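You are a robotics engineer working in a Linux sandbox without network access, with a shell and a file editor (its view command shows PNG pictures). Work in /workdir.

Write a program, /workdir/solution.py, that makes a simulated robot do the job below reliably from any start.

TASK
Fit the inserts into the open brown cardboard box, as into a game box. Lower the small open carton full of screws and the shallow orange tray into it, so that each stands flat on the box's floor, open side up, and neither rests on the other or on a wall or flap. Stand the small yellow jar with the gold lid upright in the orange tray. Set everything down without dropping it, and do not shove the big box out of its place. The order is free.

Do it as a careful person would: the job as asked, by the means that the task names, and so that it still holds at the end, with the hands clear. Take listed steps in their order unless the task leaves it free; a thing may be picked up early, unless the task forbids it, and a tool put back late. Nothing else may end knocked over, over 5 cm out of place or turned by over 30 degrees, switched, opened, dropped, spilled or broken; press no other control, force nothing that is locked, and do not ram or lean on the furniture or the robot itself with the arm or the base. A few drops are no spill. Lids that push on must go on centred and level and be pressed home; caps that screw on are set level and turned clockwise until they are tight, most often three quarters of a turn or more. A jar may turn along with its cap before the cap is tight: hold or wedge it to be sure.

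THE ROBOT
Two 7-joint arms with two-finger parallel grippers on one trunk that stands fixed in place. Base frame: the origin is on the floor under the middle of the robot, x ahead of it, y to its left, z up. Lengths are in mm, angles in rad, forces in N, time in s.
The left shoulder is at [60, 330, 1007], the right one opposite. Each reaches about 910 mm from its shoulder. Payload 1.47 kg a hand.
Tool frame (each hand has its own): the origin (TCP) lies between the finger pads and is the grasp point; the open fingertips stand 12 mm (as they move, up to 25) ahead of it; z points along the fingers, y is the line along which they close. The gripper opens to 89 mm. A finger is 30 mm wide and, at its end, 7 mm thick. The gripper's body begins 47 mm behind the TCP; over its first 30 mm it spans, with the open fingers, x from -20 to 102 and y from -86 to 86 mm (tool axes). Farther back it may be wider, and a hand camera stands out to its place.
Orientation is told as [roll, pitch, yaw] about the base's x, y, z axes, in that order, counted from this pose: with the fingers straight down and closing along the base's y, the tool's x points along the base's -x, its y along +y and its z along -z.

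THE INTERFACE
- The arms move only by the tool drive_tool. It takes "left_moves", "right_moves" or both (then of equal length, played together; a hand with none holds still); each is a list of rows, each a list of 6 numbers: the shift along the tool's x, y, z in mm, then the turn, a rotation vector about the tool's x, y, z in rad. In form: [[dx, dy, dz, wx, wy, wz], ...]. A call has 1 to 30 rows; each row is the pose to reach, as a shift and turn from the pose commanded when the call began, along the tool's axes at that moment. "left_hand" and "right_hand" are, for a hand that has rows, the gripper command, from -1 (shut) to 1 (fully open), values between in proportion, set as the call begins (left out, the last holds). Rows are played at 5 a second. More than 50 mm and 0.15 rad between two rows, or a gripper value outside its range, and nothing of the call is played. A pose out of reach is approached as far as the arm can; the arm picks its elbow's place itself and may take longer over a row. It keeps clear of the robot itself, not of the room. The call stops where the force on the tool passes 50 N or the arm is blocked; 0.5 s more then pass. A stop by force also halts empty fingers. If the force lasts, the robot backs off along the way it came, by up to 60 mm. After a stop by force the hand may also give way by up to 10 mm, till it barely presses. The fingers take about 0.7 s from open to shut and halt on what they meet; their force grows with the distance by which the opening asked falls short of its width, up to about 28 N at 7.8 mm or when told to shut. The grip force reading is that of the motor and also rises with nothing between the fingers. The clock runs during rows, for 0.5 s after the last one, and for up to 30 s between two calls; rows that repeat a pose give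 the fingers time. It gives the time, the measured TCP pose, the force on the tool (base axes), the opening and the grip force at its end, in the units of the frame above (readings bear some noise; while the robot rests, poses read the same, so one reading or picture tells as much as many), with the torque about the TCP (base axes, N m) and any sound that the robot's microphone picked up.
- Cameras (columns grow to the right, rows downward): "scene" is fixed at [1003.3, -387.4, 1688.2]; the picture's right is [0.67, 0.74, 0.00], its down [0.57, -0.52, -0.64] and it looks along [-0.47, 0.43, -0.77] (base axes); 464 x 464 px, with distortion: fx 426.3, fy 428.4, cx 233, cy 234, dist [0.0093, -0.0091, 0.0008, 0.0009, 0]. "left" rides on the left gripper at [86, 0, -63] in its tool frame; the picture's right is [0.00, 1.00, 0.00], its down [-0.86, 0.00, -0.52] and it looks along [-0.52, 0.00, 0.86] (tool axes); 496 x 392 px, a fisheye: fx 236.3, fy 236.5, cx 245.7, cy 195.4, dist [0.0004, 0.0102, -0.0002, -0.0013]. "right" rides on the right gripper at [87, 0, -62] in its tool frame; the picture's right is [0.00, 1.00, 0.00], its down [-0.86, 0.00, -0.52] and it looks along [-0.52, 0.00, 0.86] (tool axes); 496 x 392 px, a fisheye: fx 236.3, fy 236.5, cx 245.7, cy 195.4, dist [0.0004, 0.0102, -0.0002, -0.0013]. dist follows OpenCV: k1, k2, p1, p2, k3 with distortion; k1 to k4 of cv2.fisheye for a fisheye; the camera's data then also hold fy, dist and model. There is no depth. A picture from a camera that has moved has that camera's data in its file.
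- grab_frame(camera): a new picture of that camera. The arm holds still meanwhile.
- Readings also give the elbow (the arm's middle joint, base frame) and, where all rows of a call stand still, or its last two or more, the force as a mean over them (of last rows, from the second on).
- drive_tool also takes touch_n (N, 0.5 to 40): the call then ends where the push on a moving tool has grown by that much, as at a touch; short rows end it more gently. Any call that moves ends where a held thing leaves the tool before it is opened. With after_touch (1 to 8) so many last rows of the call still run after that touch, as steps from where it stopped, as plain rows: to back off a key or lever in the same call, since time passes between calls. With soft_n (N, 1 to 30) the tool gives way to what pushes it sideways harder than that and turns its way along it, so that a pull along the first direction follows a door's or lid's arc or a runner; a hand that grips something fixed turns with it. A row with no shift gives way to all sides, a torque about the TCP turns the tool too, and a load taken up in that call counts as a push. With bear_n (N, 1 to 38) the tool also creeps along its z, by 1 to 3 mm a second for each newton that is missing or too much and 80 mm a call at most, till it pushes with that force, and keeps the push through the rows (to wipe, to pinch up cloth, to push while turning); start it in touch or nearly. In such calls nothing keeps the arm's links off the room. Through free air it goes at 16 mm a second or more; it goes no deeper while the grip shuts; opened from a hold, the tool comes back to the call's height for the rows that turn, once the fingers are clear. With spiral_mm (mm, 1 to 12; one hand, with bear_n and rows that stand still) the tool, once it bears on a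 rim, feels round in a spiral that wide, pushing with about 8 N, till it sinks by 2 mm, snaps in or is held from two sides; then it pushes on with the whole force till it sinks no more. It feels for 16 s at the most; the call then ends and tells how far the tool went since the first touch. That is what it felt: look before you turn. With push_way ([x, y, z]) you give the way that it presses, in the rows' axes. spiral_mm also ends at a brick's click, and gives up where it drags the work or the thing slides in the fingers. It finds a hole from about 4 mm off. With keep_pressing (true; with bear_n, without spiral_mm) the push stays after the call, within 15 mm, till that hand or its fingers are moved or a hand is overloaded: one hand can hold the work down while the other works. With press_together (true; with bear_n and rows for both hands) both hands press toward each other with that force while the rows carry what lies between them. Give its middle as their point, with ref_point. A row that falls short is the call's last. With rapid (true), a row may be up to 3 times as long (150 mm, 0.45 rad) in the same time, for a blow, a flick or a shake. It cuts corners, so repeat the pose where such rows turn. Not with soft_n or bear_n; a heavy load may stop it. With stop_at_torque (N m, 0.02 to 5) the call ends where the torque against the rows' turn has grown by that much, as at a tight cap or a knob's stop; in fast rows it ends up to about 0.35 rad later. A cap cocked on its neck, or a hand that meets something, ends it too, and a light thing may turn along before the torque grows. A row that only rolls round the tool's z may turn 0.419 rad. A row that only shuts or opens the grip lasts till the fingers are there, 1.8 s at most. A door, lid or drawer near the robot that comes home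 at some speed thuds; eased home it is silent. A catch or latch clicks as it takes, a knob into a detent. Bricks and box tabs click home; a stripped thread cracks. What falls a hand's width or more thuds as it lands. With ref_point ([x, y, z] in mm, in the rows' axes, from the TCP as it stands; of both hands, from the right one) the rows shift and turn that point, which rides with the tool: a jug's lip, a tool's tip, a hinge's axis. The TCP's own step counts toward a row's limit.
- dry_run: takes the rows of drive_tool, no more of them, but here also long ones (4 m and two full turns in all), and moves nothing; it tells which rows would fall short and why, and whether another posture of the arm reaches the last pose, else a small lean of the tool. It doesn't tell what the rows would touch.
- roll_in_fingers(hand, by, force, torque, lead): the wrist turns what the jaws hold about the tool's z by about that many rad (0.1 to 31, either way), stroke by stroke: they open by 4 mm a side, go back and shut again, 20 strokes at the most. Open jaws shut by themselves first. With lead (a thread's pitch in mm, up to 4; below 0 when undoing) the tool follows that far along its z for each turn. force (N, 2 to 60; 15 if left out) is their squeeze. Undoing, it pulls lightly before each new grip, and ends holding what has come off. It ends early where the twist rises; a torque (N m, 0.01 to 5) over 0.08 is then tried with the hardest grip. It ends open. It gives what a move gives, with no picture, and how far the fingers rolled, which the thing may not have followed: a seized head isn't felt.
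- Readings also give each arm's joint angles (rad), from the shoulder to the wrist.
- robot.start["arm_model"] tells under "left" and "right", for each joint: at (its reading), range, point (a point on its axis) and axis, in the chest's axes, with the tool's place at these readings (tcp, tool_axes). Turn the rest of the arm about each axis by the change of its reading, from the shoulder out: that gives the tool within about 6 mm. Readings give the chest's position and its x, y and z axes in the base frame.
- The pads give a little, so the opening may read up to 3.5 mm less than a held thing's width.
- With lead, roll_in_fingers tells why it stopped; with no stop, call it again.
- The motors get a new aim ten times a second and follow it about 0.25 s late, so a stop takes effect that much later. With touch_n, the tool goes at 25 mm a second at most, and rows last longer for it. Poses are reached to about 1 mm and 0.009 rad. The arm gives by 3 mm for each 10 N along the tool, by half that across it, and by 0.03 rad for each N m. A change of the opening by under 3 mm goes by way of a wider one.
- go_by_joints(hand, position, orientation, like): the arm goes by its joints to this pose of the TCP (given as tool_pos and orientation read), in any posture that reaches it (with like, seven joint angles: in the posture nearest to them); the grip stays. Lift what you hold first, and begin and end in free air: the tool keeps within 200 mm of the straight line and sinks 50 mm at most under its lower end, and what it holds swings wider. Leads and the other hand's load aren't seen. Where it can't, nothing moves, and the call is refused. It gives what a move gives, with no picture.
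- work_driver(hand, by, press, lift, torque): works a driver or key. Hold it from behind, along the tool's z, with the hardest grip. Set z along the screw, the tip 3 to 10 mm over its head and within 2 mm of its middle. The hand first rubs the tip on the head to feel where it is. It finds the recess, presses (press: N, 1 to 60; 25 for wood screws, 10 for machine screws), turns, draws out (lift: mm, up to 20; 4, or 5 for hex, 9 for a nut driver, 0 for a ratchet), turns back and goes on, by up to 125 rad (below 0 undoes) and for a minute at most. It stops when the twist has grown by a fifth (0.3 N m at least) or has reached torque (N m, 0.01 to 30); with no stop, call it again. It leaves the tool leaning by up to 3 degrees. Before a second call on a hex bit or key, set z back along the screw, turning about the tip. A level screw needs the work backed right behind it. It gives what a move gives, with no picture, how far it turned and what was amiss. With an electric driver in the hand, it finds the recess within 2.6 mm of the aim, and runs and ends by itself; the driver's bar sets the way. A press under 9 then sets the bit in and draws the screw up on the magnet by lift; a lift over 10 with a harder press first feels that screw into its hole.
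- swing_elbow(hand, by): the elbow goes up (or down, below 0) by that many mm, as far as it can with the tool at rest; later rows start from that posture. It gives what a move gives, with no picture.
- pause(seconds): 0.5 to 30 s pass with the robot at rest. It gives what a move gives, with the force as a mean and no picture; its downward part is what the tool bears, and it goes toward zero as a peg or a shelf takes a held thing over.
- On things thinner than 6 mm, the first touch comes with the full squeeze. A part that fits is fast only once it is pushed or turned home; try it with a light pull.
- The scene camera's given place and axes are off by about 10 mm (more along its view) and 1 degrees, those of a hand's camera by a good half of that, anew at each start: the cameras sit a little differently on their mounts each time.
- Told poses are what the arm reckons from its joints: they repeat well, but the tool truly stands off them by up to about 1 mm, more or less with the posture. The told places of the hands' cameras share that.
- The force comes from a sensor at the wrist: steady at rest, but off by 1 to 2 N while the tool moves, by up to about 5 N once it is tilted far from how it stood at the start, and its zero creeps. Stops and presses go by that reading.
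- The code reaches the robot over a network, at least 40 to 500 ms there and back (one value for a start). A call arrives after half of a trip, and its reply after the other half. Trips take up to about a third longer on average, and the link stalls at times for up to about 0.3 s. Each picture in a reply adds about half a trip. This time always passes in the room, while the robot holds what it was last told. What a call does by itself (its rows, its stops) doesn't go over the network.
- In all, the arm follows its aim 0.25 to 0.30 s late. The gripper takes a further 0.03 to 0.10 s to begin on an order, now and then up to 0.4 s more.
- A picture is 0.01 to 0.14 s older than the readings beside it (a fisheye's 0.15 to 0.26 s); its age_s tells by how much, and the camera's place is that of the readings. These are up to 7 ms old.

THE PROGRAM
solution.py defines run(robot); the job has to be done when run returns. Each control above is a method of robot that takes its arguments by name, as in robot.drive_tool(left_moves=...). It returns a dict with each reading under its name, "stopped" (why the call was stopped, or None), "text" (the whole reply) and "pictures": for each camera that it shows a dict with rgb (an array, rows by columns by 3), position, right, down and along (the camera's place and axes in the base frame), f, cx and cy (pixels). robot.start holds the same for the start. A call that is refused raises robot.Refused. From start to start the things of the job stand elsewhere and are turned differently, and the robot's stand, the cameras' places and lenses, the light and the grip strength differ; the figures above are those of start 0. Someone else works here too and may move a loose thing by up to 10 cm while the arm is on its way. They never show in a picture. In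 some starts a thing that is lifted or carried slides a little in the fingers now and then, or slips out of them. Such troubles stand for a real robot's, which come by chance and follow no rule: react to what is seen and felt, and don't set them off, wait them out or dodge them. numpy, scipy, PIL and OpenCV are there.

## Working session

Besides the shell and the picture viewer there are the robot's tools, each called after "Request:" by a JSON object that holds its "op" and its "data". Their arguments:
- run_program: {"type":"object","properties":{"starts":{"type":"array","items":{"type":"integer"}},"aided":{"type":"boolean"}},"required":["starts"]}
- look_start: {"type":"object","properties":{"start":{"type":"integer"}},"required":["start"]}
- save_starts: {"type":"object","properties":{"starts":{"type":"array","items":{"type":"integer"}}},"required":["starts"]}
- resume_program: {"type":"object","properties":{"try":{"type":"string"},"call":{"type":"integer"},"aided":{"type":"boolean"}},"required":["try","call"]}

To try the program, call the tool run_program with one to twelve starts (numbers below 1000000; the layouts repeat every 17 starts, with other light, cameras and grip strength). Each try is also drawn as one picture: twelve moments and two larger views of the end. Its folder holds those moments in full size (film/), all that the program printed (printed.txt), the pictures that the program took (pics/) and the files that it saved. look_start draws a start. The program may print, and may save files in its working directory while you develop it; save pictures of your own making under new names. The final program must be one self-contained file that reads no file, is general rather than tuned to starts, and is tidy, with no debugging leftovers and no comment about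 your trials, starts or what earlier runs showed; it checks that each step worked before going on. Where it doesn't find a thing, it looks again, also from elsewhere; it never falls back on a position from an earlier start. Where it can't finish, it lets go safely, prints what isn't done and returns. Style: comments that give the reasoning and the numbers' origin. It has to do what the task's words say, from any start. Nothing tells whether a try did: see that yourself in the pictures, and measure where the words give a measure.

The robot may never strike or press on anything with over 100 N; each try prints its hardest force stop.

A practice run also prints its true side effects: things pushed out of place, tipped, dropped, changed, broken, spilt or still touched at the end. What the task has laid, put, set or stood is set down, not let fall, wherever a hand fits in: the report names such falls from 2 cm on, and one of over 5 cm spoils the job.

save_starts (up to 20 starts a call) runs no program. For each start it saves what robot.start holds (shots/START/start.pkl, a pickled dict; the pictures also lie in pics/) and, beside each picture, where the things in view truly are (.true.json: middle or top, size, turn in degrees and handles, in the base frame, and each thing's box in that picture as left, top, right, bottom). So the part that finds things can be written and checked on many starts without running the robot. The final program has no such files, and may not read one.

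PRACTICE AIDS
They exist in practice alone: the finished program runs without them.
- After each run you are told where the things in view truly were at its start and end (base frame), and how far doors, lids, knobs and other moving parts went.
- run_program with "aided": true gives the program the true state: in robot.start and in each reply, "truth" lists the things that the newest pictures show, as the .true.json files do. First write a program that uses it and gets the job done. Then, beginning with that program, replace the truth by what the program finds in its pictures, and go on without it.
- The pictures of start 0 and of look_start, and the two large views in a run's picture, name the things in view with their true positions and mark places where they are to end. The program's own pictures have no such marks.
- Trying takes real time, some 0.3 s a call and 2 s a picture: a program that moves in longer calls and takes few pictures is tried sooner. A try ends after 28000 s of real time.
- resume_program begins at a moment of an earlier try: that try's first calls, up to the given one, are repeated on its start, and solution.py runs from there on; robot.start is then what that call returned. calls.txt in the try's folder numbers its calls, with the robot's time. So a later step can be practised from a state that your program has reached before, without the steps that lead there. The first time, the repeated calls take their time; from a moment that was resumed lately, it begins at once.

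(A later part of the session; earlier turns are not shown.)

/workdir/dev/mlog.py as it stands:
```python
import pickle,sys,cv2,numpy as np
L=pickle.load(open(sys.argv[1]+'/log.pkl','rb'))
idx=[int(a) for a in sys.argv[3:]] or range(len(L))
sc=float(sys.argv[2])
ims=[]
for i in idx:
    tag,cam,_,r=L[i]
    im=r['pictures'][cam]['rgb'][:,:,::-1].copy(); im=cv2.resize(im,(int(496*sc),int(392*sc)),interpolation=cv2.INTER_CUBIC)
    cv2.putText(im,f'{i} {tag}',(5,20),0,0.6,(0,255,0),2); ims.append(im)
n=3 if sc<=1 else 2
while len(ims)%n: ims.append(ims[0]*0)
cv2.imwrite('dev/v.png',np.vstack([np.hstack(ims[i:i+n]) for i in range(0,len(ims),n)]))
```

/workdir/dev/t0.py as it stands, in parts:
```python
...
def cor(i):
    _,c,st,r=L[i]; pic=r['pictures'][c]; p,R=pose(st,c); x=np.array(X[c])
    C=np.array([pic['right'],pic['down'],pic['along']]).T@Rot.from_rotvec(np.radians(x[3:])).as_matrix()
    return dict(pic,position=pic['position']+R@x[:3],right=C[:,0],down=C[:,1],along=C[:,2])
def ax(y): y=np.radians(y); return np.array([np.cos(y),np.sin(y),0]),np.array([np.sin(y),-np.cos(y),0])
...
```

Request:
{"op": "run_program", "data": {"starts": [2,4,5,6,8,9,13,15], "aided": true}}

```text
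start 2: the program ran to its end; ended at 148 s after 77 calls; force stops 0; side effects: none; picture: runs/005_start2/film.png
truly, at the start (base frame, mm): box of wood screws middle [465.0, 442.0, 876.0], turned -89.0 degrees; carton top [300.0, 50.0, 856.0], turned -90.0 degrees; orange sponge dish middle [254.0, -216.0, 861.0], turned 150.0 degrees; small wax jar middle [250.0, -410.0, 885.0], turned -90.0 degrees; orange sponge dish top [254.0, -216.0, 853.0], turned 150.0 degrees; lamp arm middle [458.0, -183.0, 862.0], turned -89.0 degrees; open cardboard box middle [297.0, 48.0, 930.0], turned -90.0 degrees; nail middle [520.0, 160.0, 932.0], slid to 0.0 (shut 0.0, open 26.0); wax jar lid middle [250.0, -410.0, 918.0], turned -90.0 degrees; solid wire splice middle [566.0, -290.0, 854.0], turned -82.0 degrees; red wire's sleeve middle [566.0, -290.0, 854.0], slid to 0.0 (shut -45.0, open 45.0); knurled brass nut middle [440.0, -420.0, 859.0], turned -90.0 degrees; pine block middle [520.0, 160.0, 885.0], turned -94.0 degrees; brass hub cover middle [455.0, -10.0, 877.0], turned -89.0 degrees; solid wire splice middle [611.0, -300.0, 854.0], turned -95.0 degrees; blue wire's sleeve middle [611.0, -300.0, 854.0], slid to 0.0 (shut -45.0, open 45.0)
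truly, at the end (base frame, mm): box of wood screws middle [277.0, 79.0, 882.0], turned -180.0 degrees; carton top [300.0, 50.0, 856.0], turned -90.0 degrees; orange sponge dish middle [283.0, -12.0, 867.0], turned 180.0 degrees; small wax jar middle [301.0, -4.0, 895.0], turned 37.0 degrees; orange sponge dish top [283.0, -12.0, 859.0], turned 180.0 degrees; knurled brass nut middle [440.0, -420.0, 859.0], turned -90.0 degrees; brass hub cover middle [450.0, -505.0, 856.0], turned -90.0 degrees; nail middle [520.0, 160.0, 932.0], slid to 0.0 (shut 0.0, open 26.0); red wire's sleeve middle [566.0, -290.0, 854.0], slid to 0.0 (shut -45.0, open 45.0); solid wire splice middle [566.0, -290.0, 854.0], turned -82.0 degrees; lamp arm middle [458.0, -183.0, 862.0], turned -89.0 degrees; blue wire's sleeve middle [611.0, -300.0, 854.0], slid to 0.0 (shut -45.0, open 45.0); solid wire splice middle [611.0, -300.0, 854.0], turned -95.0 degrees; pine block middle [520.0, 160.0, 885.0], turned -94.0 degrees; washer middle [640.0, -410.0, 851.0], turned -90.0 degrees; phone middle [510.0, -628.0, 854.0], turned -115.0 degrees
truly, parts that move: nail slides from 0 (shut) to 26 (open) mm: 0 at the start, 0 to 0 on the way, 0 at the end; red wire's sleeve slides from -45 (shut) to 45 (open) mm: 0 at the start, 0 to 0 on the way, 0 at the end; blue wire's sleeve slides from -45 (shut) to 45 (open) mm: 0 at the start, 0 to 0 on the way, 0 at the end; top left small parts cabinet drawer slides from 0 (shut) to 109 (open) mm: 0 at the start, 0 to 0 on the way, 0 at the end
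tray placed -62 -17 867.0 0 0 1250.0
carton placed 29 -23 882.0 0 0 1250.0
jar placed -54 1 895.0 0 0 1165.1

start 4: the program ran to its end; ended at 148 s after 77 calls; force stops 0; side effects: none; picture: runs/005_start4/film.png
truly, at the start (base frame, mm): box of wood screws middle [683.0, 556.0, 876.0], turned -171.0 degrees; carton top [600.0, 100.0, 856.0], turned -90.0 degrees; orange sponge dish middle [592.0, -235.0, 861.0], turned 153.0 degrees; small wax jar middle [550.0, -360.0, 885.0], turned -90.0 degrees; orange sponge dish top [592.0, -235.0, 853.0], turned 153.0 degrees; wax jar lid middle [550.0, -360.0, 918.0], turned -90.0 degrees; open cardboard box middle [597.0, 98.0, 930.0], turned -90.0 degrees
truly, at the end (base frame, mm): box of wood screws middle [577.0, 129.0, 882.0], turned -180.0 degrees; carton top [600.0, 100.0, 856.0], turned -90.0 degrees; orange sponge dish middle [582.0, 37.0, 867.0], turned 180.0 degrees; small wax jar middle [601.0, 45.0, 895.0], turned 8.0 degrees; orange sponge dish top [582.0, 37.0, 859.0], turned 180.0 degrees; open cardboard box middle [597.0, 98.0, 930.0], turned -90.0 degrees; knurled brass nut middle [740.0, -370.0, 859.0], turned -90.0 degrees
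truly, parts that move: red wire's sleeve slides from -45 (shut) to 45 (open) mm: 0 at the start, 0 to 0 on the way, 0 at the end; blue wire's sleeve slides from -45 (shut) to 45 (open) mm: 0 at the start, 0 to 0 on the way, 0 at the end; nail slides from 0 (shut) to 26 (open) mm: 0 at the start, 0 to 0 on the way, 0 at the end
tray over in hand [ 8.3 41.6 20.7] tilt 5 w 2.6 25.0 F [ 0.   0.1 -0.4] t 44.8
tray placed -63 -18 867.0 0 0 1191.0
carton placed 29 -23 882.0 0 0 1185.1
jar over in hand [-0.9  0.1 23. ] tilt 6 w 43.9 27.7 F [ 0.   0.2 -0.8] t 128.2
jar placed -55 1 895.0 0 0 1185.1

start 5: the program ran to its end; ended at 134 s after 77 calls; force stops 0; side effects: none; picture: runs/005_start5/film.png
truly, at the start (base frame, mm): box of wood screws middle [589.0, 298.0, 876.0], turned -132.0 degrees; carton top [600.0, 50.0, 856.0], turned -90.0 degrees; orange sponge dish middle [642.0, -257.0, 861.0], turned -81.0 degrees; small wax jar middle [550.0, -410.0, 885.0], turned -90.0 degrees; orange sponge dish top [642.0, -257.0, 853.0], turned -81.0 degrees; open cardboard box middle [597.0, 48.0, 930.0], turned -90.0 degrees; wax jar lid middle [550.0, -410.0, 918.0], turned -90.0 degrees; lamp arm middle [758.0, -183.0, 862.0], turned -89.0 degrees
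truly, at the end (base frame, mm): box of wood screws middle [576.0, 81.0, 882.0], turned -180.0 degrees; carton top [600.0, 51.0, 856.0], turned -90.0 degrees; orange sponge dish middle [669.0, -341.0, 861.0], turned -81.0 degrees; small wax jar middle [602.0, -3.0, 891.0], turned 8.0 degrees; orange sponge dish top [669.0, -341.0, 853.0], turned -81.0 degrees; knurled brass nut middle [740.0, -420.0, 859.0], turned -90.0 degrees
truly, parts that move: red wire's sleeve slides from -45 (shut) to 45 (open) mm: 0 at the start, 0 to 0 on the way, 0 at the end; blue wire's sleeve slides from -45 (shut) to 45 (open) mm: 0 at the start, 0 to 0 on the way, 0 at the end; nail slides from 0 (shut) to 26 (open) mm: 0 at the start, 0 to 0 on the way, 0 at the end
MOVED tray tray lifted 35.2 [ 642. -257.  861.] [ 669. -341.  861.] 0 hand [ 680.2 -242.3  901.1]
tray lifted in hand [95.9 25.7 40.2] tilt 0 w 0.0 16.5 F [-0.3  0.  -0.1] t 35.2
tray over in hand [ 95.4 370.5 218.5] tilt 0 w 0.0 17.1 F [-0.2  0.2  0.1] t 41.6
tray mid in hand [ 98.1 369.  139.5] tilt 0 w 0.0 16.5 F [-0.1 -0.1 -0.2] t 43.9
tray down in hand [ 95.2 370.7  20.2] tilt 0 w 0.0 17.2 F [-0.2 -0.3  0.5] t 49.7
tray placed -391 69 861.0 0 1 1200.1
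carton placed 30 -25 882.0 0 0 1200.1
jar placed -54 1 891.0 0 0 1200.1

start 6: the program ran to its end; ended at 134 s after 77 calls; force stops 0; side effects: soap tray was dropped, not set down; picture: runs/005_start6/film.png
truly, at the start (base frame, mm): box of wood screws middle [697.0, 441.0, 876.0], turned -30.0 degrees; carton top [581.0, 119.0, 856.0], turned 90.0 degrees; orange sponge dish middle [612.0, -263.0, 861.0], turned -45.0 degrees; small wax jar middle [550.0, -410.0, 885.0], turned -90.0 degrees; orange sponge dish top [612.0, -263.0, 853.0], turned -45.0 degrees; open cardboard box middle [584.0, 121.0, 930.0], turned 90.0 degrees; wax jar lid middle [550.0, -410.0, 918.0], turned -90.0 degrees
truly, at the end (base frame, mm): box of wood screws middle [524.0, 142.0, 882.0], turned -7.0 degrees; carton top [545.0, 111.0, 856.0], turned 83.0 degrees; orange sponge dish middle [515.0, 57.0, 867.0], turned -3.0 degrees; small wax jar middle [539.0, 56.0, 895.0], turned 1.0 degrees; orange sponge dish top [515.0, 57.0, 859.0], turned -3.0 degrees; open cardboard box middle [548.0, 112.0, 930.0], turned 83.0 degrees; wax jar lid middle [539.0, 56.0, 928.0], turned 1.0 degrees; knurled brass nut middle [740.0, -420.0, 859.0], turned -90.0 degrees
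truly, parts that move: red wire's sleeve slides from -45 (shut) to 45 (open) mm: 0 at the start, 0 to 0 on the way, 0 at the end; blue wire's sleeve slides from -45 (shut) to 45 (open) mm: 0 at the start, 0 to 0 on the way, 0 at the end; nail slides from 0 (shut) to 26 (open) mm: 0 at the start, 0 to 0 on the way, 0 at the end
tray lifted in hand [-41.2  40.7  20. ] tilt 0 w 2.9 20.1 F [ 0.1  0.4 -0.5] t 34.6
tray over in hand [-41.5  40.3  20.7] tilt 5 w 2.9 19.6 F [ 0.2  0.3 -0.4] t 41.2
tray mid in hand [-37.7  40.4   4.3] tilt 27 w 2.9 20.2 F [0.2 0.5 1.6] t 43.5
tray down in hand [-38.5  40.7   4.5] tilt 27 w 2.9 20.0 F [0.8 0.5 0.1] t 47.0
tray placed -61 -67 867.0 0 37 1196.0
carton placed 29 -25 882.0 0 0 1196.0
jar placed -54 1 895.0 0 0 1196.0

start 8: the program ran to its end; ended at 138 s after 76 calls; force stops 0; side effects: none; picture: runs/005_start8/film.png
truly, at the start (base frame, mm): box of wood screws middle [759.0, 401.0, 876.0], turned 126.0 degrees; carton top [558.0, 32.0, 856.0], turned 88.0 degrees; orange sponge dish middle [518.0, -195.0, 861.0], turned 85.0 degrees; small wax jar middle [550.0, -460.0, 885.0], turned -90.0 degrees; orange sponge dish top [518.0, -195.0, 853.0], turned 85.0 degrees; wax jar lid middle [550.0, -460.0, 918.0], turned -90.0 degrees; open cardboard box middle [561.0, 34.0, 930.0], turned 88.0 degrees; lamp arm middle [758.0, -233.0, 862.0], turned -89.0 degrees; brass hub cover middle [755.0, -60.0, 877.0], turned -89.0 degrees
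truly, at the end (base frame, mm): box of wood screws middle [535.0, 61.0, 882.0], turned 178.0 degrees; carton top [558.0, 32.0, 856.0], turned 88.0 degrees; orange sponge dish middle [538.0, -29.0, 867.0], turned 178.0 degrees; small wax jar middle [556.0, -21.0, 895.0], turned 6.0 degrees; orange sponge dish top [538.0, -29.0, 859.0], turned 178.0 degrees
truly, parts that move: red wire's sleeve slides from -45 (shut) to 45 (open) mm: 0 at the start, 0 to 0 on the way, 0 at the end; blue wire's sleeve slides from -45 (shut) to 45 (open) mm: 0 at the start, 0 to 0 on the way, 0 at the end; nail slides from 0 (shut) to 26 (open) mm: 0 at the start, 0 to 0 on the way, 0 at the end
tray placed -62 -18 867.0 0 0 1222.0
carton placed 28 -24 882.0 0 0 1119.8
jar placed -53 0 895.0 0 0 1119.8

start 9: the program ran to its end; ended at 155 s after 77 calls; force stops 0; side effects: none; picture: runs/005_start9/film.png
truly, at the start (base frame, mm): box of wood screws middle [236.0, 412.0, 876.0], turned 81.0 degrees; carton top [305.0, 26.0, 856.0], turned -91.0 degrees; orange sponge dish middle [255.0, -278.0, 861.0], turned 125.0 degrees; small wax jar middle [300.0, -460.0, 885.0], turned -90.0 degrees; orange sponge dish top [255.0, -278.0, 853.0], turned 125.0 degrees; open cardboard box middle [302.0, 24.0, 930.0], turned -91.0 degrees; brass hub cover middle [505.0, -60.0, 877.0], turned -89.0 degrees; pine block middle [570.0, 110.0, 885.0], turned -94.0 degrees; wax jar lid middle [300.0, -460.0, 918.0], turned -90.0 degrees; lamp arm middle [508.0, -233.0, 862.0], turned -89.0 degrees; cross screwdriver middle [690.0, 60.0, 865.0], turned -78.0 degrees; patched board middle [670.0, -150.0, 859.0], turned -84.0 degrees; knurled brass nut middle [490.0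, -470.0, 859.0], turned -90.0 degrees
truly, at the end (base frame, mm): box of wood screws middle [282.0, 48.0, 882.0], turned -1.0 degrees; carton top [305.0, 20.0, 856.0], turned -91.0 degrees; orange sponge dish middle [286.0, -235.0, 861.0], turned 126.0 degrees; small wax jar middle [304.0, -34.0, 891.0], turned 36.0 degrees; orange sponge dish top [286.0, -235.0, 853.0], turned 126.0 degrees; knurled brass nut middle [490.0, -470.0, 859.0], turned -90.0 degrees; brass hub cover middle [500.0, -555.0, 856.0], turned -90.0 degrees; lamp arm middle [508.0, -233.0, 862.0], turned -89.0 degrees; red wire's sleeve middle [616.0, -340.0, 854.0], slid to 0.0 (shut -45.0, open 45.0); solid wire splice middle [616.0, -340.0, 854.0], turned -82.0 degrees; blue wire's sleeve middle [661.0, -350.0, 854.0], slid to 0.0 (shut -45.0, open 45.0); solid wire splice middle [661.0, -350.0, 854.0], turned -95.0 degrees; washer middle [690.0, -460.0, 851.0], turned -90.0 degrees; pine block middle [570.0, 110.0, 885.0], turned -94.0 degrees; wax jar lid middle [304.0, -34.0, 924.0], turned 36.0 degrees; phone middle [560.0, -678.0, 854.0], turned -115.0 degrees
truly, parts that move: red wire's sleeve slides from -45 (shut) to 45 (open) mm: 0 at the start, 0 to 0 on the way, 0 at the end; blue wire's sleeve slides from -45 (shut) to 45 (open) mm: 0 at the start, 0 to 0 on the way, 0 at the end; nail slides from 0 (shut) to 26 (open) mm: 0 at the start, 0 to 0 on the way, 0 at the end
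MOVED tray tray lifted 40.1 [ 255. -278.  861.] [ 286. -235.  861.] 1 hand [ 283.7 -246.7  900.9]
tray lifted in hand [-8.1 -8.5 39.9] tilt 0 w 0.0 22.8 F [ 0.3  0.2 -0.3] t 40.1
tray over in hand [ 12.3 241.9 219.9] tilt 0 w 0.0 22.9 F [ 0.2  0.1 -0.3] t 46.9
tray mid in hand [ 13.3 239.5 138. ] tilt 0 w 0.0 23.3 F [-0.1  0.4  0. ] t 49.7
tray down in hand [ 11.2 240.9  19.4] tilt 0 w 0.0 22.6 F [-0.4  0.4  0.3] t 56.1
tray placed -261 -14 861.0 0 6 1238.9
carton placed 28 -23 882.0 0 0 1174.0
jar placed -54 0 891.0 0 0 1174.0

start 13: the program ran to its end; ended at 165 s after 78 calls; force stops 0; side effects: none; picture: runs/005_start13/film.png
truly, at the start (base frame, mm): box of wood screws middle [683.0, 390.0, 876.0], turned 67.0 degrees; carton top [600.0, 50.0, 856.0], turned -90.0 degrees; orange sponge dish middle [622.0, -172.0, 861.0], turned -23.0 degrees; small wax jar middle [550.0, -410.0, 885.0], turned -90.0 degrees; orange sponge dish top [622.0, -172.0, 853.0], turned -23.0 degrees; open cardboard box middle [597.0, 48.0, 930.0], turned -90.0 degrees; wax jar lid middle [550.0, -410.0, 918.0], turned -90.0 degrees
truly, at the end (base frame, mm): box of wood screws middle [576.0, 79.0, 882.0], turned -1.0 degrees; carton top [600.0, 50.0, 856.0], turned -90.0 degrees; orange sponge dish middle [583.0, -12.0, 867.0], turned 180.0 degrees; small wax jar middle [599.0, -4.0, 895.0], turned 8.0 degrees; orange sponge dish top [583.0, -12.0, 859.0], turned 180.0 degrees; knurled brass nut middle [740.0, -420.0, 859.0], turned -90.0 degrees
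truly, parts that move: red wire's sleeve slides from -45 (shut) to 45 (open) mm: 0 at the start, 0 to 0 on the way, 0 at the end; blue wire's sleeve slides from -45 (shut) to 45 (open) mm: 0 at the start, 0 to 0 on the way, 0 at the end; nail slides from 0 (shut) to 26 (open) mm: 0 at the start, 0 to 0 on the way, 0 at the end
tray placed -62 -18 867.0 0 0 1206.9
carton placed 29 -24 882.0 0 0 1206.9
jar placed -54 -1 895.0 0 0 1200.0
SHORT right [ 400. -396. 1150.] 4 0.01 [ 0.433 -0.463 -0.449  1.913 -0.188  1.648  0.199]

start 15: the program ran to its end; ended at 142 s after 76 calls; force stops 0; side effects: none; picture: runs/005_start15/film.png
truly, at the start (base frame, mm): box of wood screws middle [646.0, 285.0, 876.0], turned 110.0 degrees; carton top [580.0, 23.0, 856.0], turned -92.0 degrees; orange sponge dish middle [653.0, -293.0, 861.0], turned 95.0 degrees; small wax jar middle [550.0, -410.0, 885.0], turned -90.0 degrees; orange sponge dish top [653.0, -293.0, 853.0], turned 95.0 degrees; wax jar lid middle [550.0, -410.0, 918.0], turned -90.0 degrees; open cardboard box middle [577.0, 21.0, 930.0], turned -92.0 degrees
truly, at the end (base frame, mm): box of wood screws middle [557.0, 53.0, 882.0], turned -2.0 degrees; carton top [580.0, 23.0, 856.0], turned -92.0 degrees; orange sponge dish middle [561.0, -38.0, 867.0], turned 178.0 degrees; small wax jar middle [579.0, -32.0, 895.0], turned 6.0 degrees; orange sponge dish top [561.0, -38.0, 859.0], turned 178.0 degrees; knurled brass nut middle [740.0, -420.0, 859.0], turned -90.0 degrees
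truly, parts that move: red wire's sleeve slides from -45 (shut) to 45 (open) mm: 0 at the start, 0 to 0 on the way, 0 at the end; blue wire's sleeve slides from -45 (shut) to 45 (open) mm: 0 at the start, 0 to 0 on the way, 0 at the end; nail slides from 0 (shut) to 26 (open) mm: 0 at the start, 0 to 0 on the way, 0 at the end
tray placed -62 -17 867.0 0 0 1203.9
carton placed 29 -24 882.0 0 0 1203.9
jar placed -55 1 895.0 0 0 1203.9
```

```bash
cd /workdir; cat > dev/t.py <<'E'
import pickle,numpy as np
for s in (9,6):
  for tag,cam,st,r in pickle.load(open(f'runs/005_start{s}/log.pkl','rb'))[4:12]:
    T={x['name']:x for x in r['truth'] if 'centre' in x}
    print(s,tag,st['time'],st['right_tool_pos'],[ (T[n]['centre'],T[n]['yaw']) for n in ('open cardboard box','orange sponge dish') if n in T])
E
python3 dev/t.py | sed 's/\.0\b//g'; grep -n -i "slip\|moved\|someone" runs/005_start*/calls.txt | head; sed -n 8,16p runs/005_start9/calls.txt | cut -c1-200;  python3 dev/mlog.py runs/005_start15 1 1 3 7 8 10 11 15 16 18 22 23 25
```

```text
9 scene 24.3 [479.7, -330.5, 1220.5] [([255, -278, 861], 125)]
9 tray look 29.6 [283.8, -246.9, 1079.8] [([302, 24, 930], -91), ([255, -278, 861], 125)]
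9 tray hover 32 [282.9, -246.8, 951.5] [([302, 24, 930], -91), ([255, -278, 861], 125)]
9 tray lifted 40.1 [283.7, -246.7, 900.9] [([302, 24, 930], -91), ([286, -235, 861], 126)]
9 tray over 46.9 [277.9, 6.8, 1081.2] [([302, 24, 930], -91), ([286, -235, 861], 126)]
9 tray mid 49.7 [277.5, 4.5, 999.3] [([302, 24, 930], -91), ([286, -235, 861], 126)]
9 tray down 56.1 [278.9, 6.1, 880.3] [([302, 24, 930], -91), ([286, -235, 861], 126)]
9 tray done 63.3 [305.5, 25.8, 1120.8] [([302, 18, 930], -91), ([286, -235, 861], 126)]
6 scene 21.9 [480.1, -330.7, 1220] [([584, 121, 930], 90), ([612, -263, 861], -45)]
6 tray look 25.8 [634.8, -226.8, 1079.7] [([584, 121, 930], 90), ([612, -263, 861], -45)]
6 tray hover 27.6 [634.5, -227.9, 950.8] [([584, 121, 930], 90), ([612, -263, 861], -45)]
6 tray lifted 34.6 [634.9, -228.2, 901.1] [([577, -228, 881], -45)]
6 tray over 41.2 [553, 97.9, 1078.6] [([584, 121, 930], 90), ([513, 59, 1053], 0)]
6 tray mid 43.5 [553.5, 97.6, 1001.3] [([572, 121, 942], 90), ([516, 57, 997], 0)]
6 tray down 47 [555.2, 97.9, 938.6] [([548, 112, 930], 83), ([517, 57, 934], 0)]
6 tray done 52.6 [581.2, 119.3, 1119.9] [([548, 112, 930], 83), ([514, 58, 867], -3)]
8 21.1 s drive_tool
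9 24.3 s drive_tool
10 24.7 s grab_frame
11 25.2 s grab_frame
12 26.7 s drive_tool
13 29.6 s drive_tool
14 29.9 s grab_frame
15 32.0 s drive_tool
16 32.3 s grab_frame
```

View /workdir/dev/v.png

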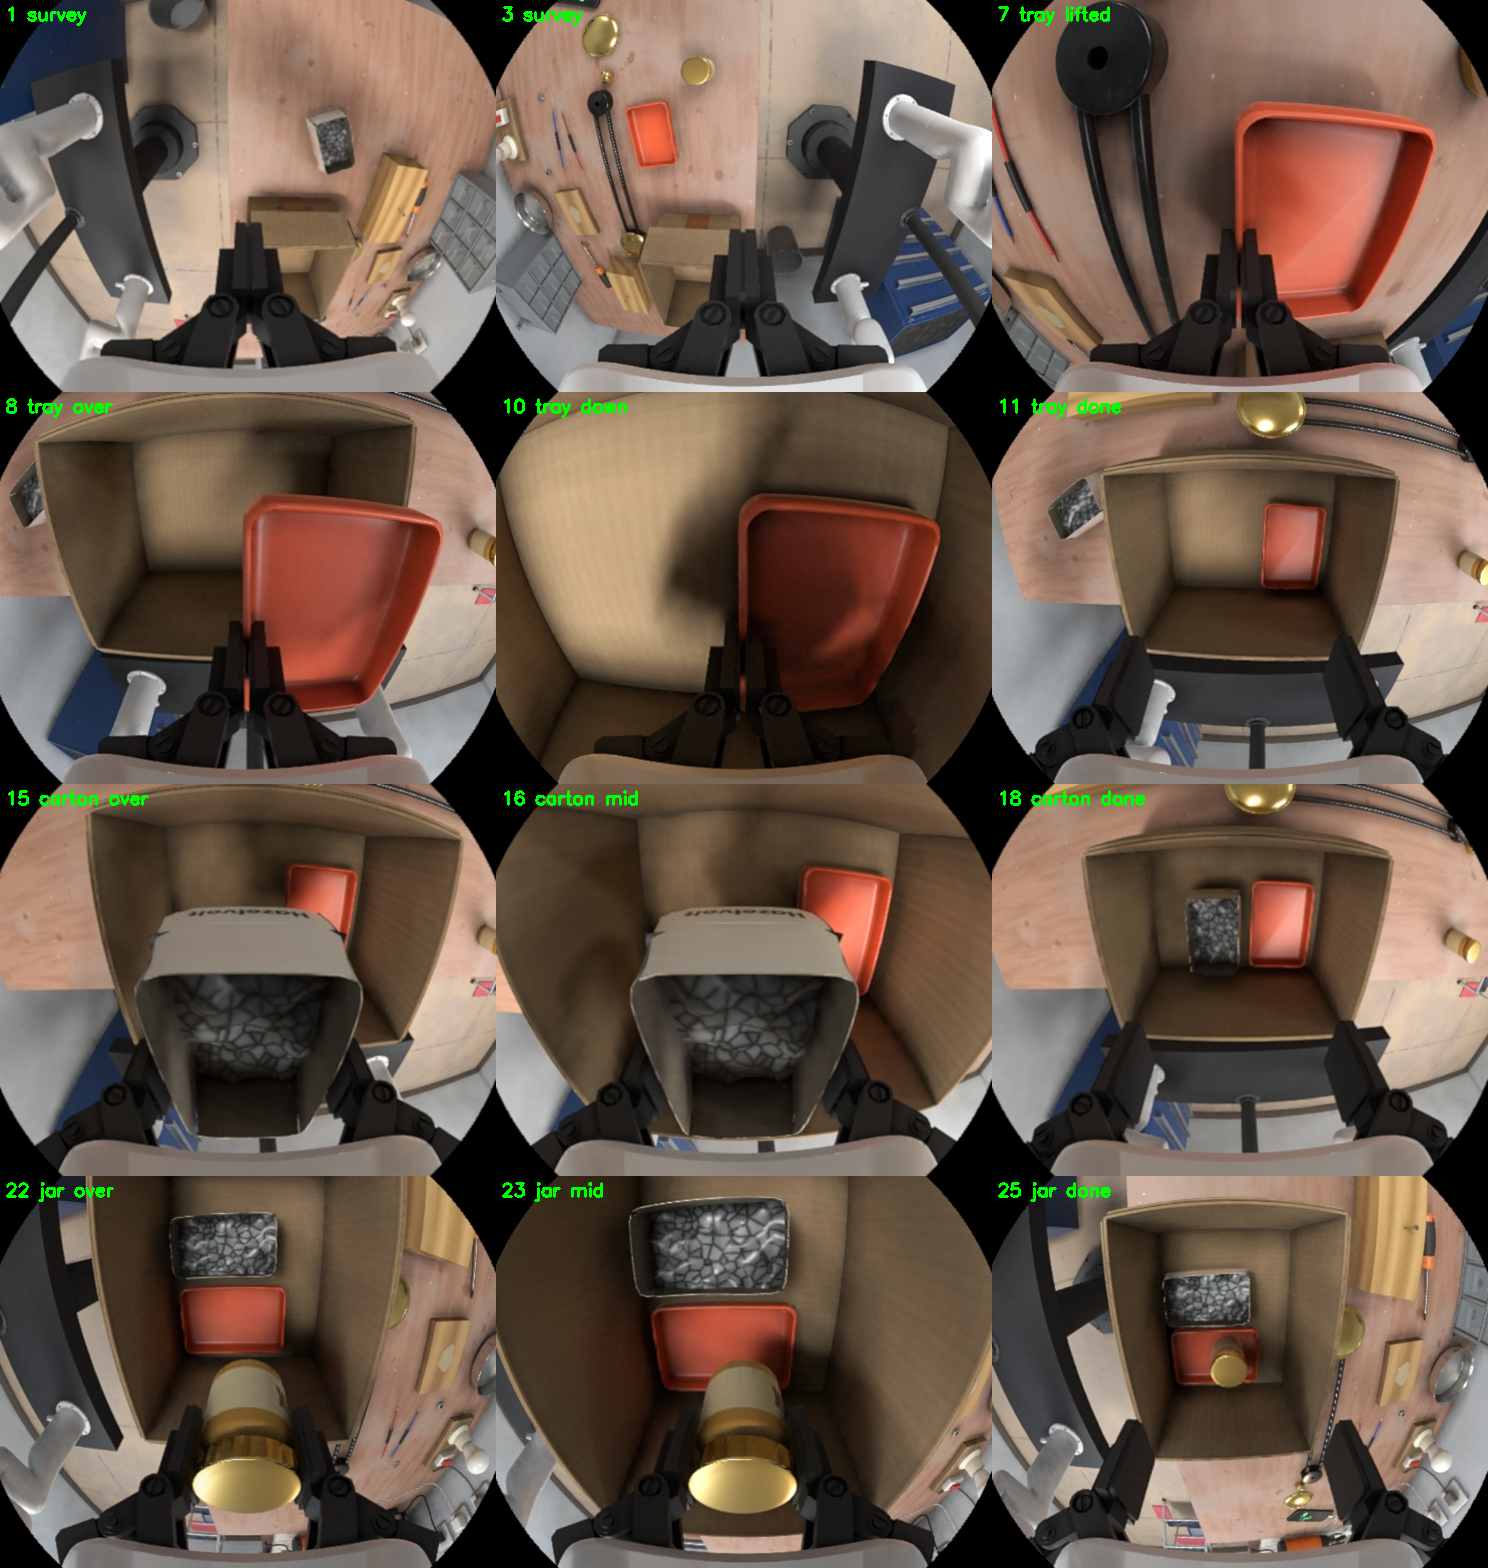

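```bash
cd /workdir; mkdir -p src; cat > src/p1_head.py <<'E'
import cv2
import numpy as np
from scipy.ndimage import map_coordinates, maximum_filter
from scipy.spatial.transform import Rotation

# ---------------------------------------------------------------- measures (mm, rad, N)

BENCH = 850.0                      # height of the bench top
FLOOR = BENCH + 6                  # the big box's floor, over two layers of board
RIM = BENCH + 160                  # the big box's rim
INSIDE = np.array([120.5, 90.5])   # half the big box's inner length and width
REGION = (100, 900, -750, 750)     # x and y limits of the bench's part in front of the robot

# Each thing's own frame has its origin in the middle of its foot and x along its length.
# Its outer form is a stack of rounded rectangles: (height, half length, half width, corner radius).
FORMS = {
    "tray": [(1, 60.5, 40.5, 7), (21.5, 62.5, 42.5, 9)],
    "carton": [(0, 53, 33, 3), (30, 55.5, 35.5, 6), (52, 53, 33, 4)],
    "jar": [(1, 21.5, 21.5, 21.5), (63, 22.5, 22.5, 22.5), (72, 22.5, 22.5, 22.5)],
    "box": [(0, 125, 95, 1), (80, 143, 113, 30), (160, 126.5, 96.5, 2)],
}

UP = np.array([0.0, 0.0, 1.0])
DOWN = np.diag([-1.0, 1.0, -1.0])  # the tool's axes at orientation [0, 0, 0]


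# ---------------------------------------------------------------- geometry

def pose_of(place, axes=np.eye(3)):
    pose = np.eye(4)
    pose[:3, :3], pose[:3, 3] = axes, place
    return pose


def turn(vector):
    return Rotation.from_rotvec(vector).as_matrix()


def level(x, y, z, yaw):
    return pose_of([x, y, z], turn(yaw * UP))


def apply(pose, points):
    return np.asarray(points) @ pose[:3, :3].T + pose[:3, 3]


def inv(pose):
    return np.linalg.inv(pose)


def unit(vectors):
    return vectors / (np.linalg.norm(vectors, axis=-1, keepdims=True) + 1e-9)


def wrap(angle):
    return (angle + np.pi) % (2 * np.pi) - np.pi


def yaw_of(pose):
    """Heading of a thing or of the tool, from its y axis, which stays level when it pitches."""
    return np.arctan2(-pose[0, 1], pose[1, 1])


def tilt_of(pose):
    return np.arccos(np.clip(pose[2, 2], -1, 1))


def grid(*axes):
    return np.stack(np.meshgrid(*axes, indexing="ij"), -1).reshape(-1, len(axes))


def ring(z, half_x, half_y, radius):
    """Corner points of a level rounded rectangle, anticlockwise."""
    angles = grid(np.arange(4), np.linspace(0.01, 0.99, 6)).sum(1) * np.pi / 2
    way = np.stack([np.cos(angles), np.sin(angles)], 1)
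    return np.c_[np.sign(way) * [half_x - radius, half_y - radius] + radius * way, np.full(len(way), z)]


def spaced(loop, count):
    """Evenly spaced points on a closed polygon, and its direction at each."""
    sides = np.roll(loop, -1, 0) - loop
    ends = np.r_[0, np.cumsum(np.linalg.norm(sides, axis=1))]
    at = (np.arange(count) + 0.5) / count * ends[-1]
    side = np.searchsorted(ends, at) - 1
    way = unit(sides[side])
    return loop[side] + way * (at - ends[side])[:, None], way


def form_points(name):
    return np.vstack([ring(*layer) for layer in FORMS[name]])


def middle_of(name):
    return FORMS[name][-1][0] / 2 * UP


# ---------------------------------------------------------------- the gripper's shape

def finger_reach(opening):
    """How far the fingertips stand ahead of the TCP, and y and z of the outer knuckle.

    The fingers ride on 55 mm links that lean out by 0.70 rad when open: that gives the
    stated 12 mm when open and 24.5 mm when shut. The knuckle swings with them.
    """
    lean = np.arcsin((35.5 - (89 - opening) / 2) / 55)
    swing = 1.08 - lean
    return 55 * np.cos(lean) - 30, 33.5 + 55 * np.cos(swing), -91 + 57 * np.sin(swing)


def finger_blocks(opening):
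    """Corner points of the two fingers and of their links, in tool axes."""
    tip, knuckle_y, knuckle_z = finger_reach(opening)
    pad = opening / 2
    finger = grid([-15.5, 15.5], [pad, pad + 14], [tip - 42, tip])
    links = np.vstack([grid([-14, 14], [pad, pad + 20], [tip - 42]), grid([-8, 8], [knuckle_y], [knuckle_z]),
                       grid([-14, 14], [12, 50], [-60])])
    return [block * [1, side, 1] for side in (-1, 1) for block in (finger, links)]


# The rest of the hand in tool axes: its body, the camera and the block opposite the camera.
BODY = grid([-28, 28], [-53, 53], [-160, -47])
CAMERA = np.array([[x, y, z] for x, z in ((108.5, -88), (94, -65), (74, -79), (30, -125)) for y in (-13, 13)])
BACK_BLOCK = grid([-54, -25], [-22, 22], [-125, -81])

E
cat > src/p2_vision.py <<'E'
# ---------------------------------------------------------------- pictures

def soft(value, low, high):
    """0 at low, 1 at high and a ramp between them."""
    return np.clip((value - low) / (high - low), 0, 1)


class View:
    """A picture with its camera, and its colours as measured against the bench's wood."""

    def __init__(self, picture, camera=None):
        self.picture = picture
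        self.camera = camera if camera is not None else self.told_camera(picture)
        self.eye = self.camera[:3, 3]
        rgb = picture["rgb"].astype(np.float32)
        # Logarithms turn shade, exposure and colour cast into mere offsets.
        logs = np.log(cv2.GaussianBlur(rgb, (0, 0), 0.7) + 8)
        self.maps = {"light": logs.mean(2), "grey": cv2.GaussianBlur(rgb.mean(2), (0, 0), 0.6) / 100}
        self.chroma = np.stack([logs[..., 0] - logs[..., 1], logs[..., 2] - logs[..., 1]], -1)
        self.clear = np.ones(rgb.shape[:2], np.uint8)
        if picture.get("model") == "fisheye":
            rows, columns = np.indices(self.clear.shape)
            # The lens leaves the picture black from about 1.1 f outward.
            self.clear[np.hypot(columns - picture["cx"], rows - picture["cy"]) > 1.08 * picture["f"]] = 0

    @staticmethod
    def told_camera(picture):
        axes = np.array([picture["right"], picture["down"], picture["along"]]).T
        return pose_of(picture["position"], Rotation.from_matrix(axes).as_matrix())

    def project(self, points):
        x, y, z = np.moveaxis((points - self.eye) @ self.camera[:3, :3], -1, 0)
        picture, k = self.picture, self.picture.get("dist", np.zeros(5))
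        off = np.hypot(x, y) + 1e-9
        if picture.get("model") == "fisheye":
            angle = np.minimum(np.arctan2(off, z), 1.6)
            scale = angle * np.polyval([k[3], k[2], k[1], k[0], 1], angle ** 2) / off
        else:   # the tangential terms stay under a pixel and are left out
            slope = np.minimum(off / np.maximum(z, 1), 2)
            scale = slope * np.polyval([k[4], k[1], k[0], 1], slope ** 2) / off
        return np.stack([picture["f"] * x * scale + picture["cx"],
                         picture.get("fy", picture["f"]) * y * scale + picture["cy"]], -1)

    def read(self, name, pixels):
        return map_coordinates(self.maps[name], [pixels[..., 1], pixels[..., 0]], order=1, mode="nearest")

    def shows(self, pixels):
        return map_coordinates(self.clear, [pixels[..., 1], pixels[..., 0]], order=0, cval=0) > 0

    def outline(self, points, count=64):
        """Points on the silhouette of a convex body, with their outward directions."""
        ahead = unit(points.mean(0) - self.eye)
        across = unit(np.cross(self.camera[:3, 1], ahead))
        rays = points - self.eye
        flat = rays @ np.stack([across, np.cross(ahead, across)], 1) / np.maximum(rays @ ahead, 1)[:, None]
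        hull = cv2.convexHull((flat * 1000).astype(np.float32), returnPoints=False)[:, 0]
        edge, way = spaced(points[hull], count)
        return edge, unit(np.cross(way, edge - self.eye))

    def mask(self, points):
        mask = np.zeros_like(self.clear)
        cv2.fillPoly(mask, [np.round(self.project(self.outline(points, 200)[0])).astype(np.int32)], 1)
        return mask

    def hide(self, points):
        """Leave out of all fits what lies behind this convex body, with 3 pixels to spare."""
        self.clear = self.clear & (1 - cv2.dilate(self.mask(points), np.ones((7, 7), np.uint8)))

    def wood_colour(self):
        """The bench's colour: the commonest among the warm, pale pixels that can lie on it."""
        cells = grid(np.arange(*REGION[:2], 10), np.arange(*REGION[2:], 10), [BENCH])
        pixels = self.project(cells)
        pixels = np.round(pixels[self.shows(pixels)]).astype(int)
        red, blue = self.chroma[pixels[:, 1], pixels[:, 0]].T
        light = self.maps["light"][pixels[:, 1], pixels[:, 0]]
        warm = (red > 0.08) & (red < 0.5) & (blue > -0.4) & (blue < 0.05) & (light > np.percentile(light, 30))
        colours = np.stack([red[warm], blue[warm]], 1)
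        # The room's floor is of a like beige; the wood is the pinker of the two.
        pinkness = colours.sum(1)
        return np.median(colours[pinkness >= np.percentile(pinkness, 60)], 0)

    def sort_colours(self, wood):
        """For each thing a map of how much each pixel has its colour (0 to 1)."""
        red, blue = np.moveaxis(self.chroma - wood, -1, 0)
        self.maps.update(
            red=red, blue=blue,
            tray=soft(red, 0.15, 0.5),
            carton=soft(-red, 0.06, 0.16) * soft(blue, -0.2, -0.05),
            jar=soft(-blue, 0.15, 0.45) * soft(-red, -0.35, -0.15),
            box=soft(-blue, 0.06, 0.16) * soft(blue, -0.65, -0.45) * soft(-red, -0.25, -0.1))


# ---------------------------------------------------------------- fitting edges

def rim_edge(pose, layer, count):
    points, way = spaced(ring(*layer), count)
    return apply(pose, points), np.cross(way, UP) @ pose[:3, :3].T


def edges_of(name, pose, view):
    """A thing's telling edges: (points, outward directions, weights of the maps, signed).

    Where it is signed, the weighted sum of the maps rises outward across the edge.
    """
    if name == "tray":
        return [(*view.outline(apply(pose, form_points(name)), 120), {"red": -1}, True)]
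    if name == "carton":   # dark inside, and white card or wood around it
        return [(*rim_edge(pose, (52, 52.5, 32.5, 4), 120), {"light": 1}, True)]
    if name == "jar":      # the lid mirrors the room, so its edges may have either sign
        anyhow = {"light": 0.7, "red": 1, "blue": 1}
        return [(*view.outline(apply(pose, form_points(name)), 80), anyhow, False),
                (*rim_edge(pose, (73, 22, 22, 22), 50), anyhow, False)]
    # The box's rim is a light band 6 mm wide, and its floor meets the walls in a change of shade.
    return [(*rim_edge(pose, (160, *INSIDE, 1), 160), {"light": 1}, True),
            (*rim_edge(pose, (160, *(INSIDE + 6), 1), 100), {"light": 0.5, "red": 1.5, "blue": 1.5}, False),
            (*floor_edge(pose, view), {"light": 1.5}, False)]


def floor_edge(pose, view):
    points, outward = rim_edge(pose, (6, *INSIDE, 1), 80)
    seen = seen_through_top(pose, view.eye, points)
    return points[seen], outward[seen]


def seen_through_top(box, eye, points):
    """Whether the line from each point in the box to the eye passes inside the rim."""
    share = np.clip((RIM - points[..., 2]) / np.maximum(eye[2] - points[..., 2], 1), 0, 1)
    crossing = apply(inv(box), points + share[..., None] * (eye - points))
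    return np.all(np.abs(crossing[..., :2]) < INSIDE - 2, axis=-1)


def edge_normals(view, points, outward):
    """Where edge points fall in the picture, and the edge's outward normal there."""
    pixels = view.project(points)
    return pixels, unit(view.project(points + outward) - pixels)


def contrast(view, pixels, normals, weights, signed, gap=1.25):
    steps = [weight * (view.read(name, pixels + gap * normals) - view.read(name, pixels - gap * normals))
             for name, weight in weights.items()]
    return sum(steps) if signed else np.sqrt(sum(step ** 2 for step in steps))
E
echo
```

```text
(no output)
```

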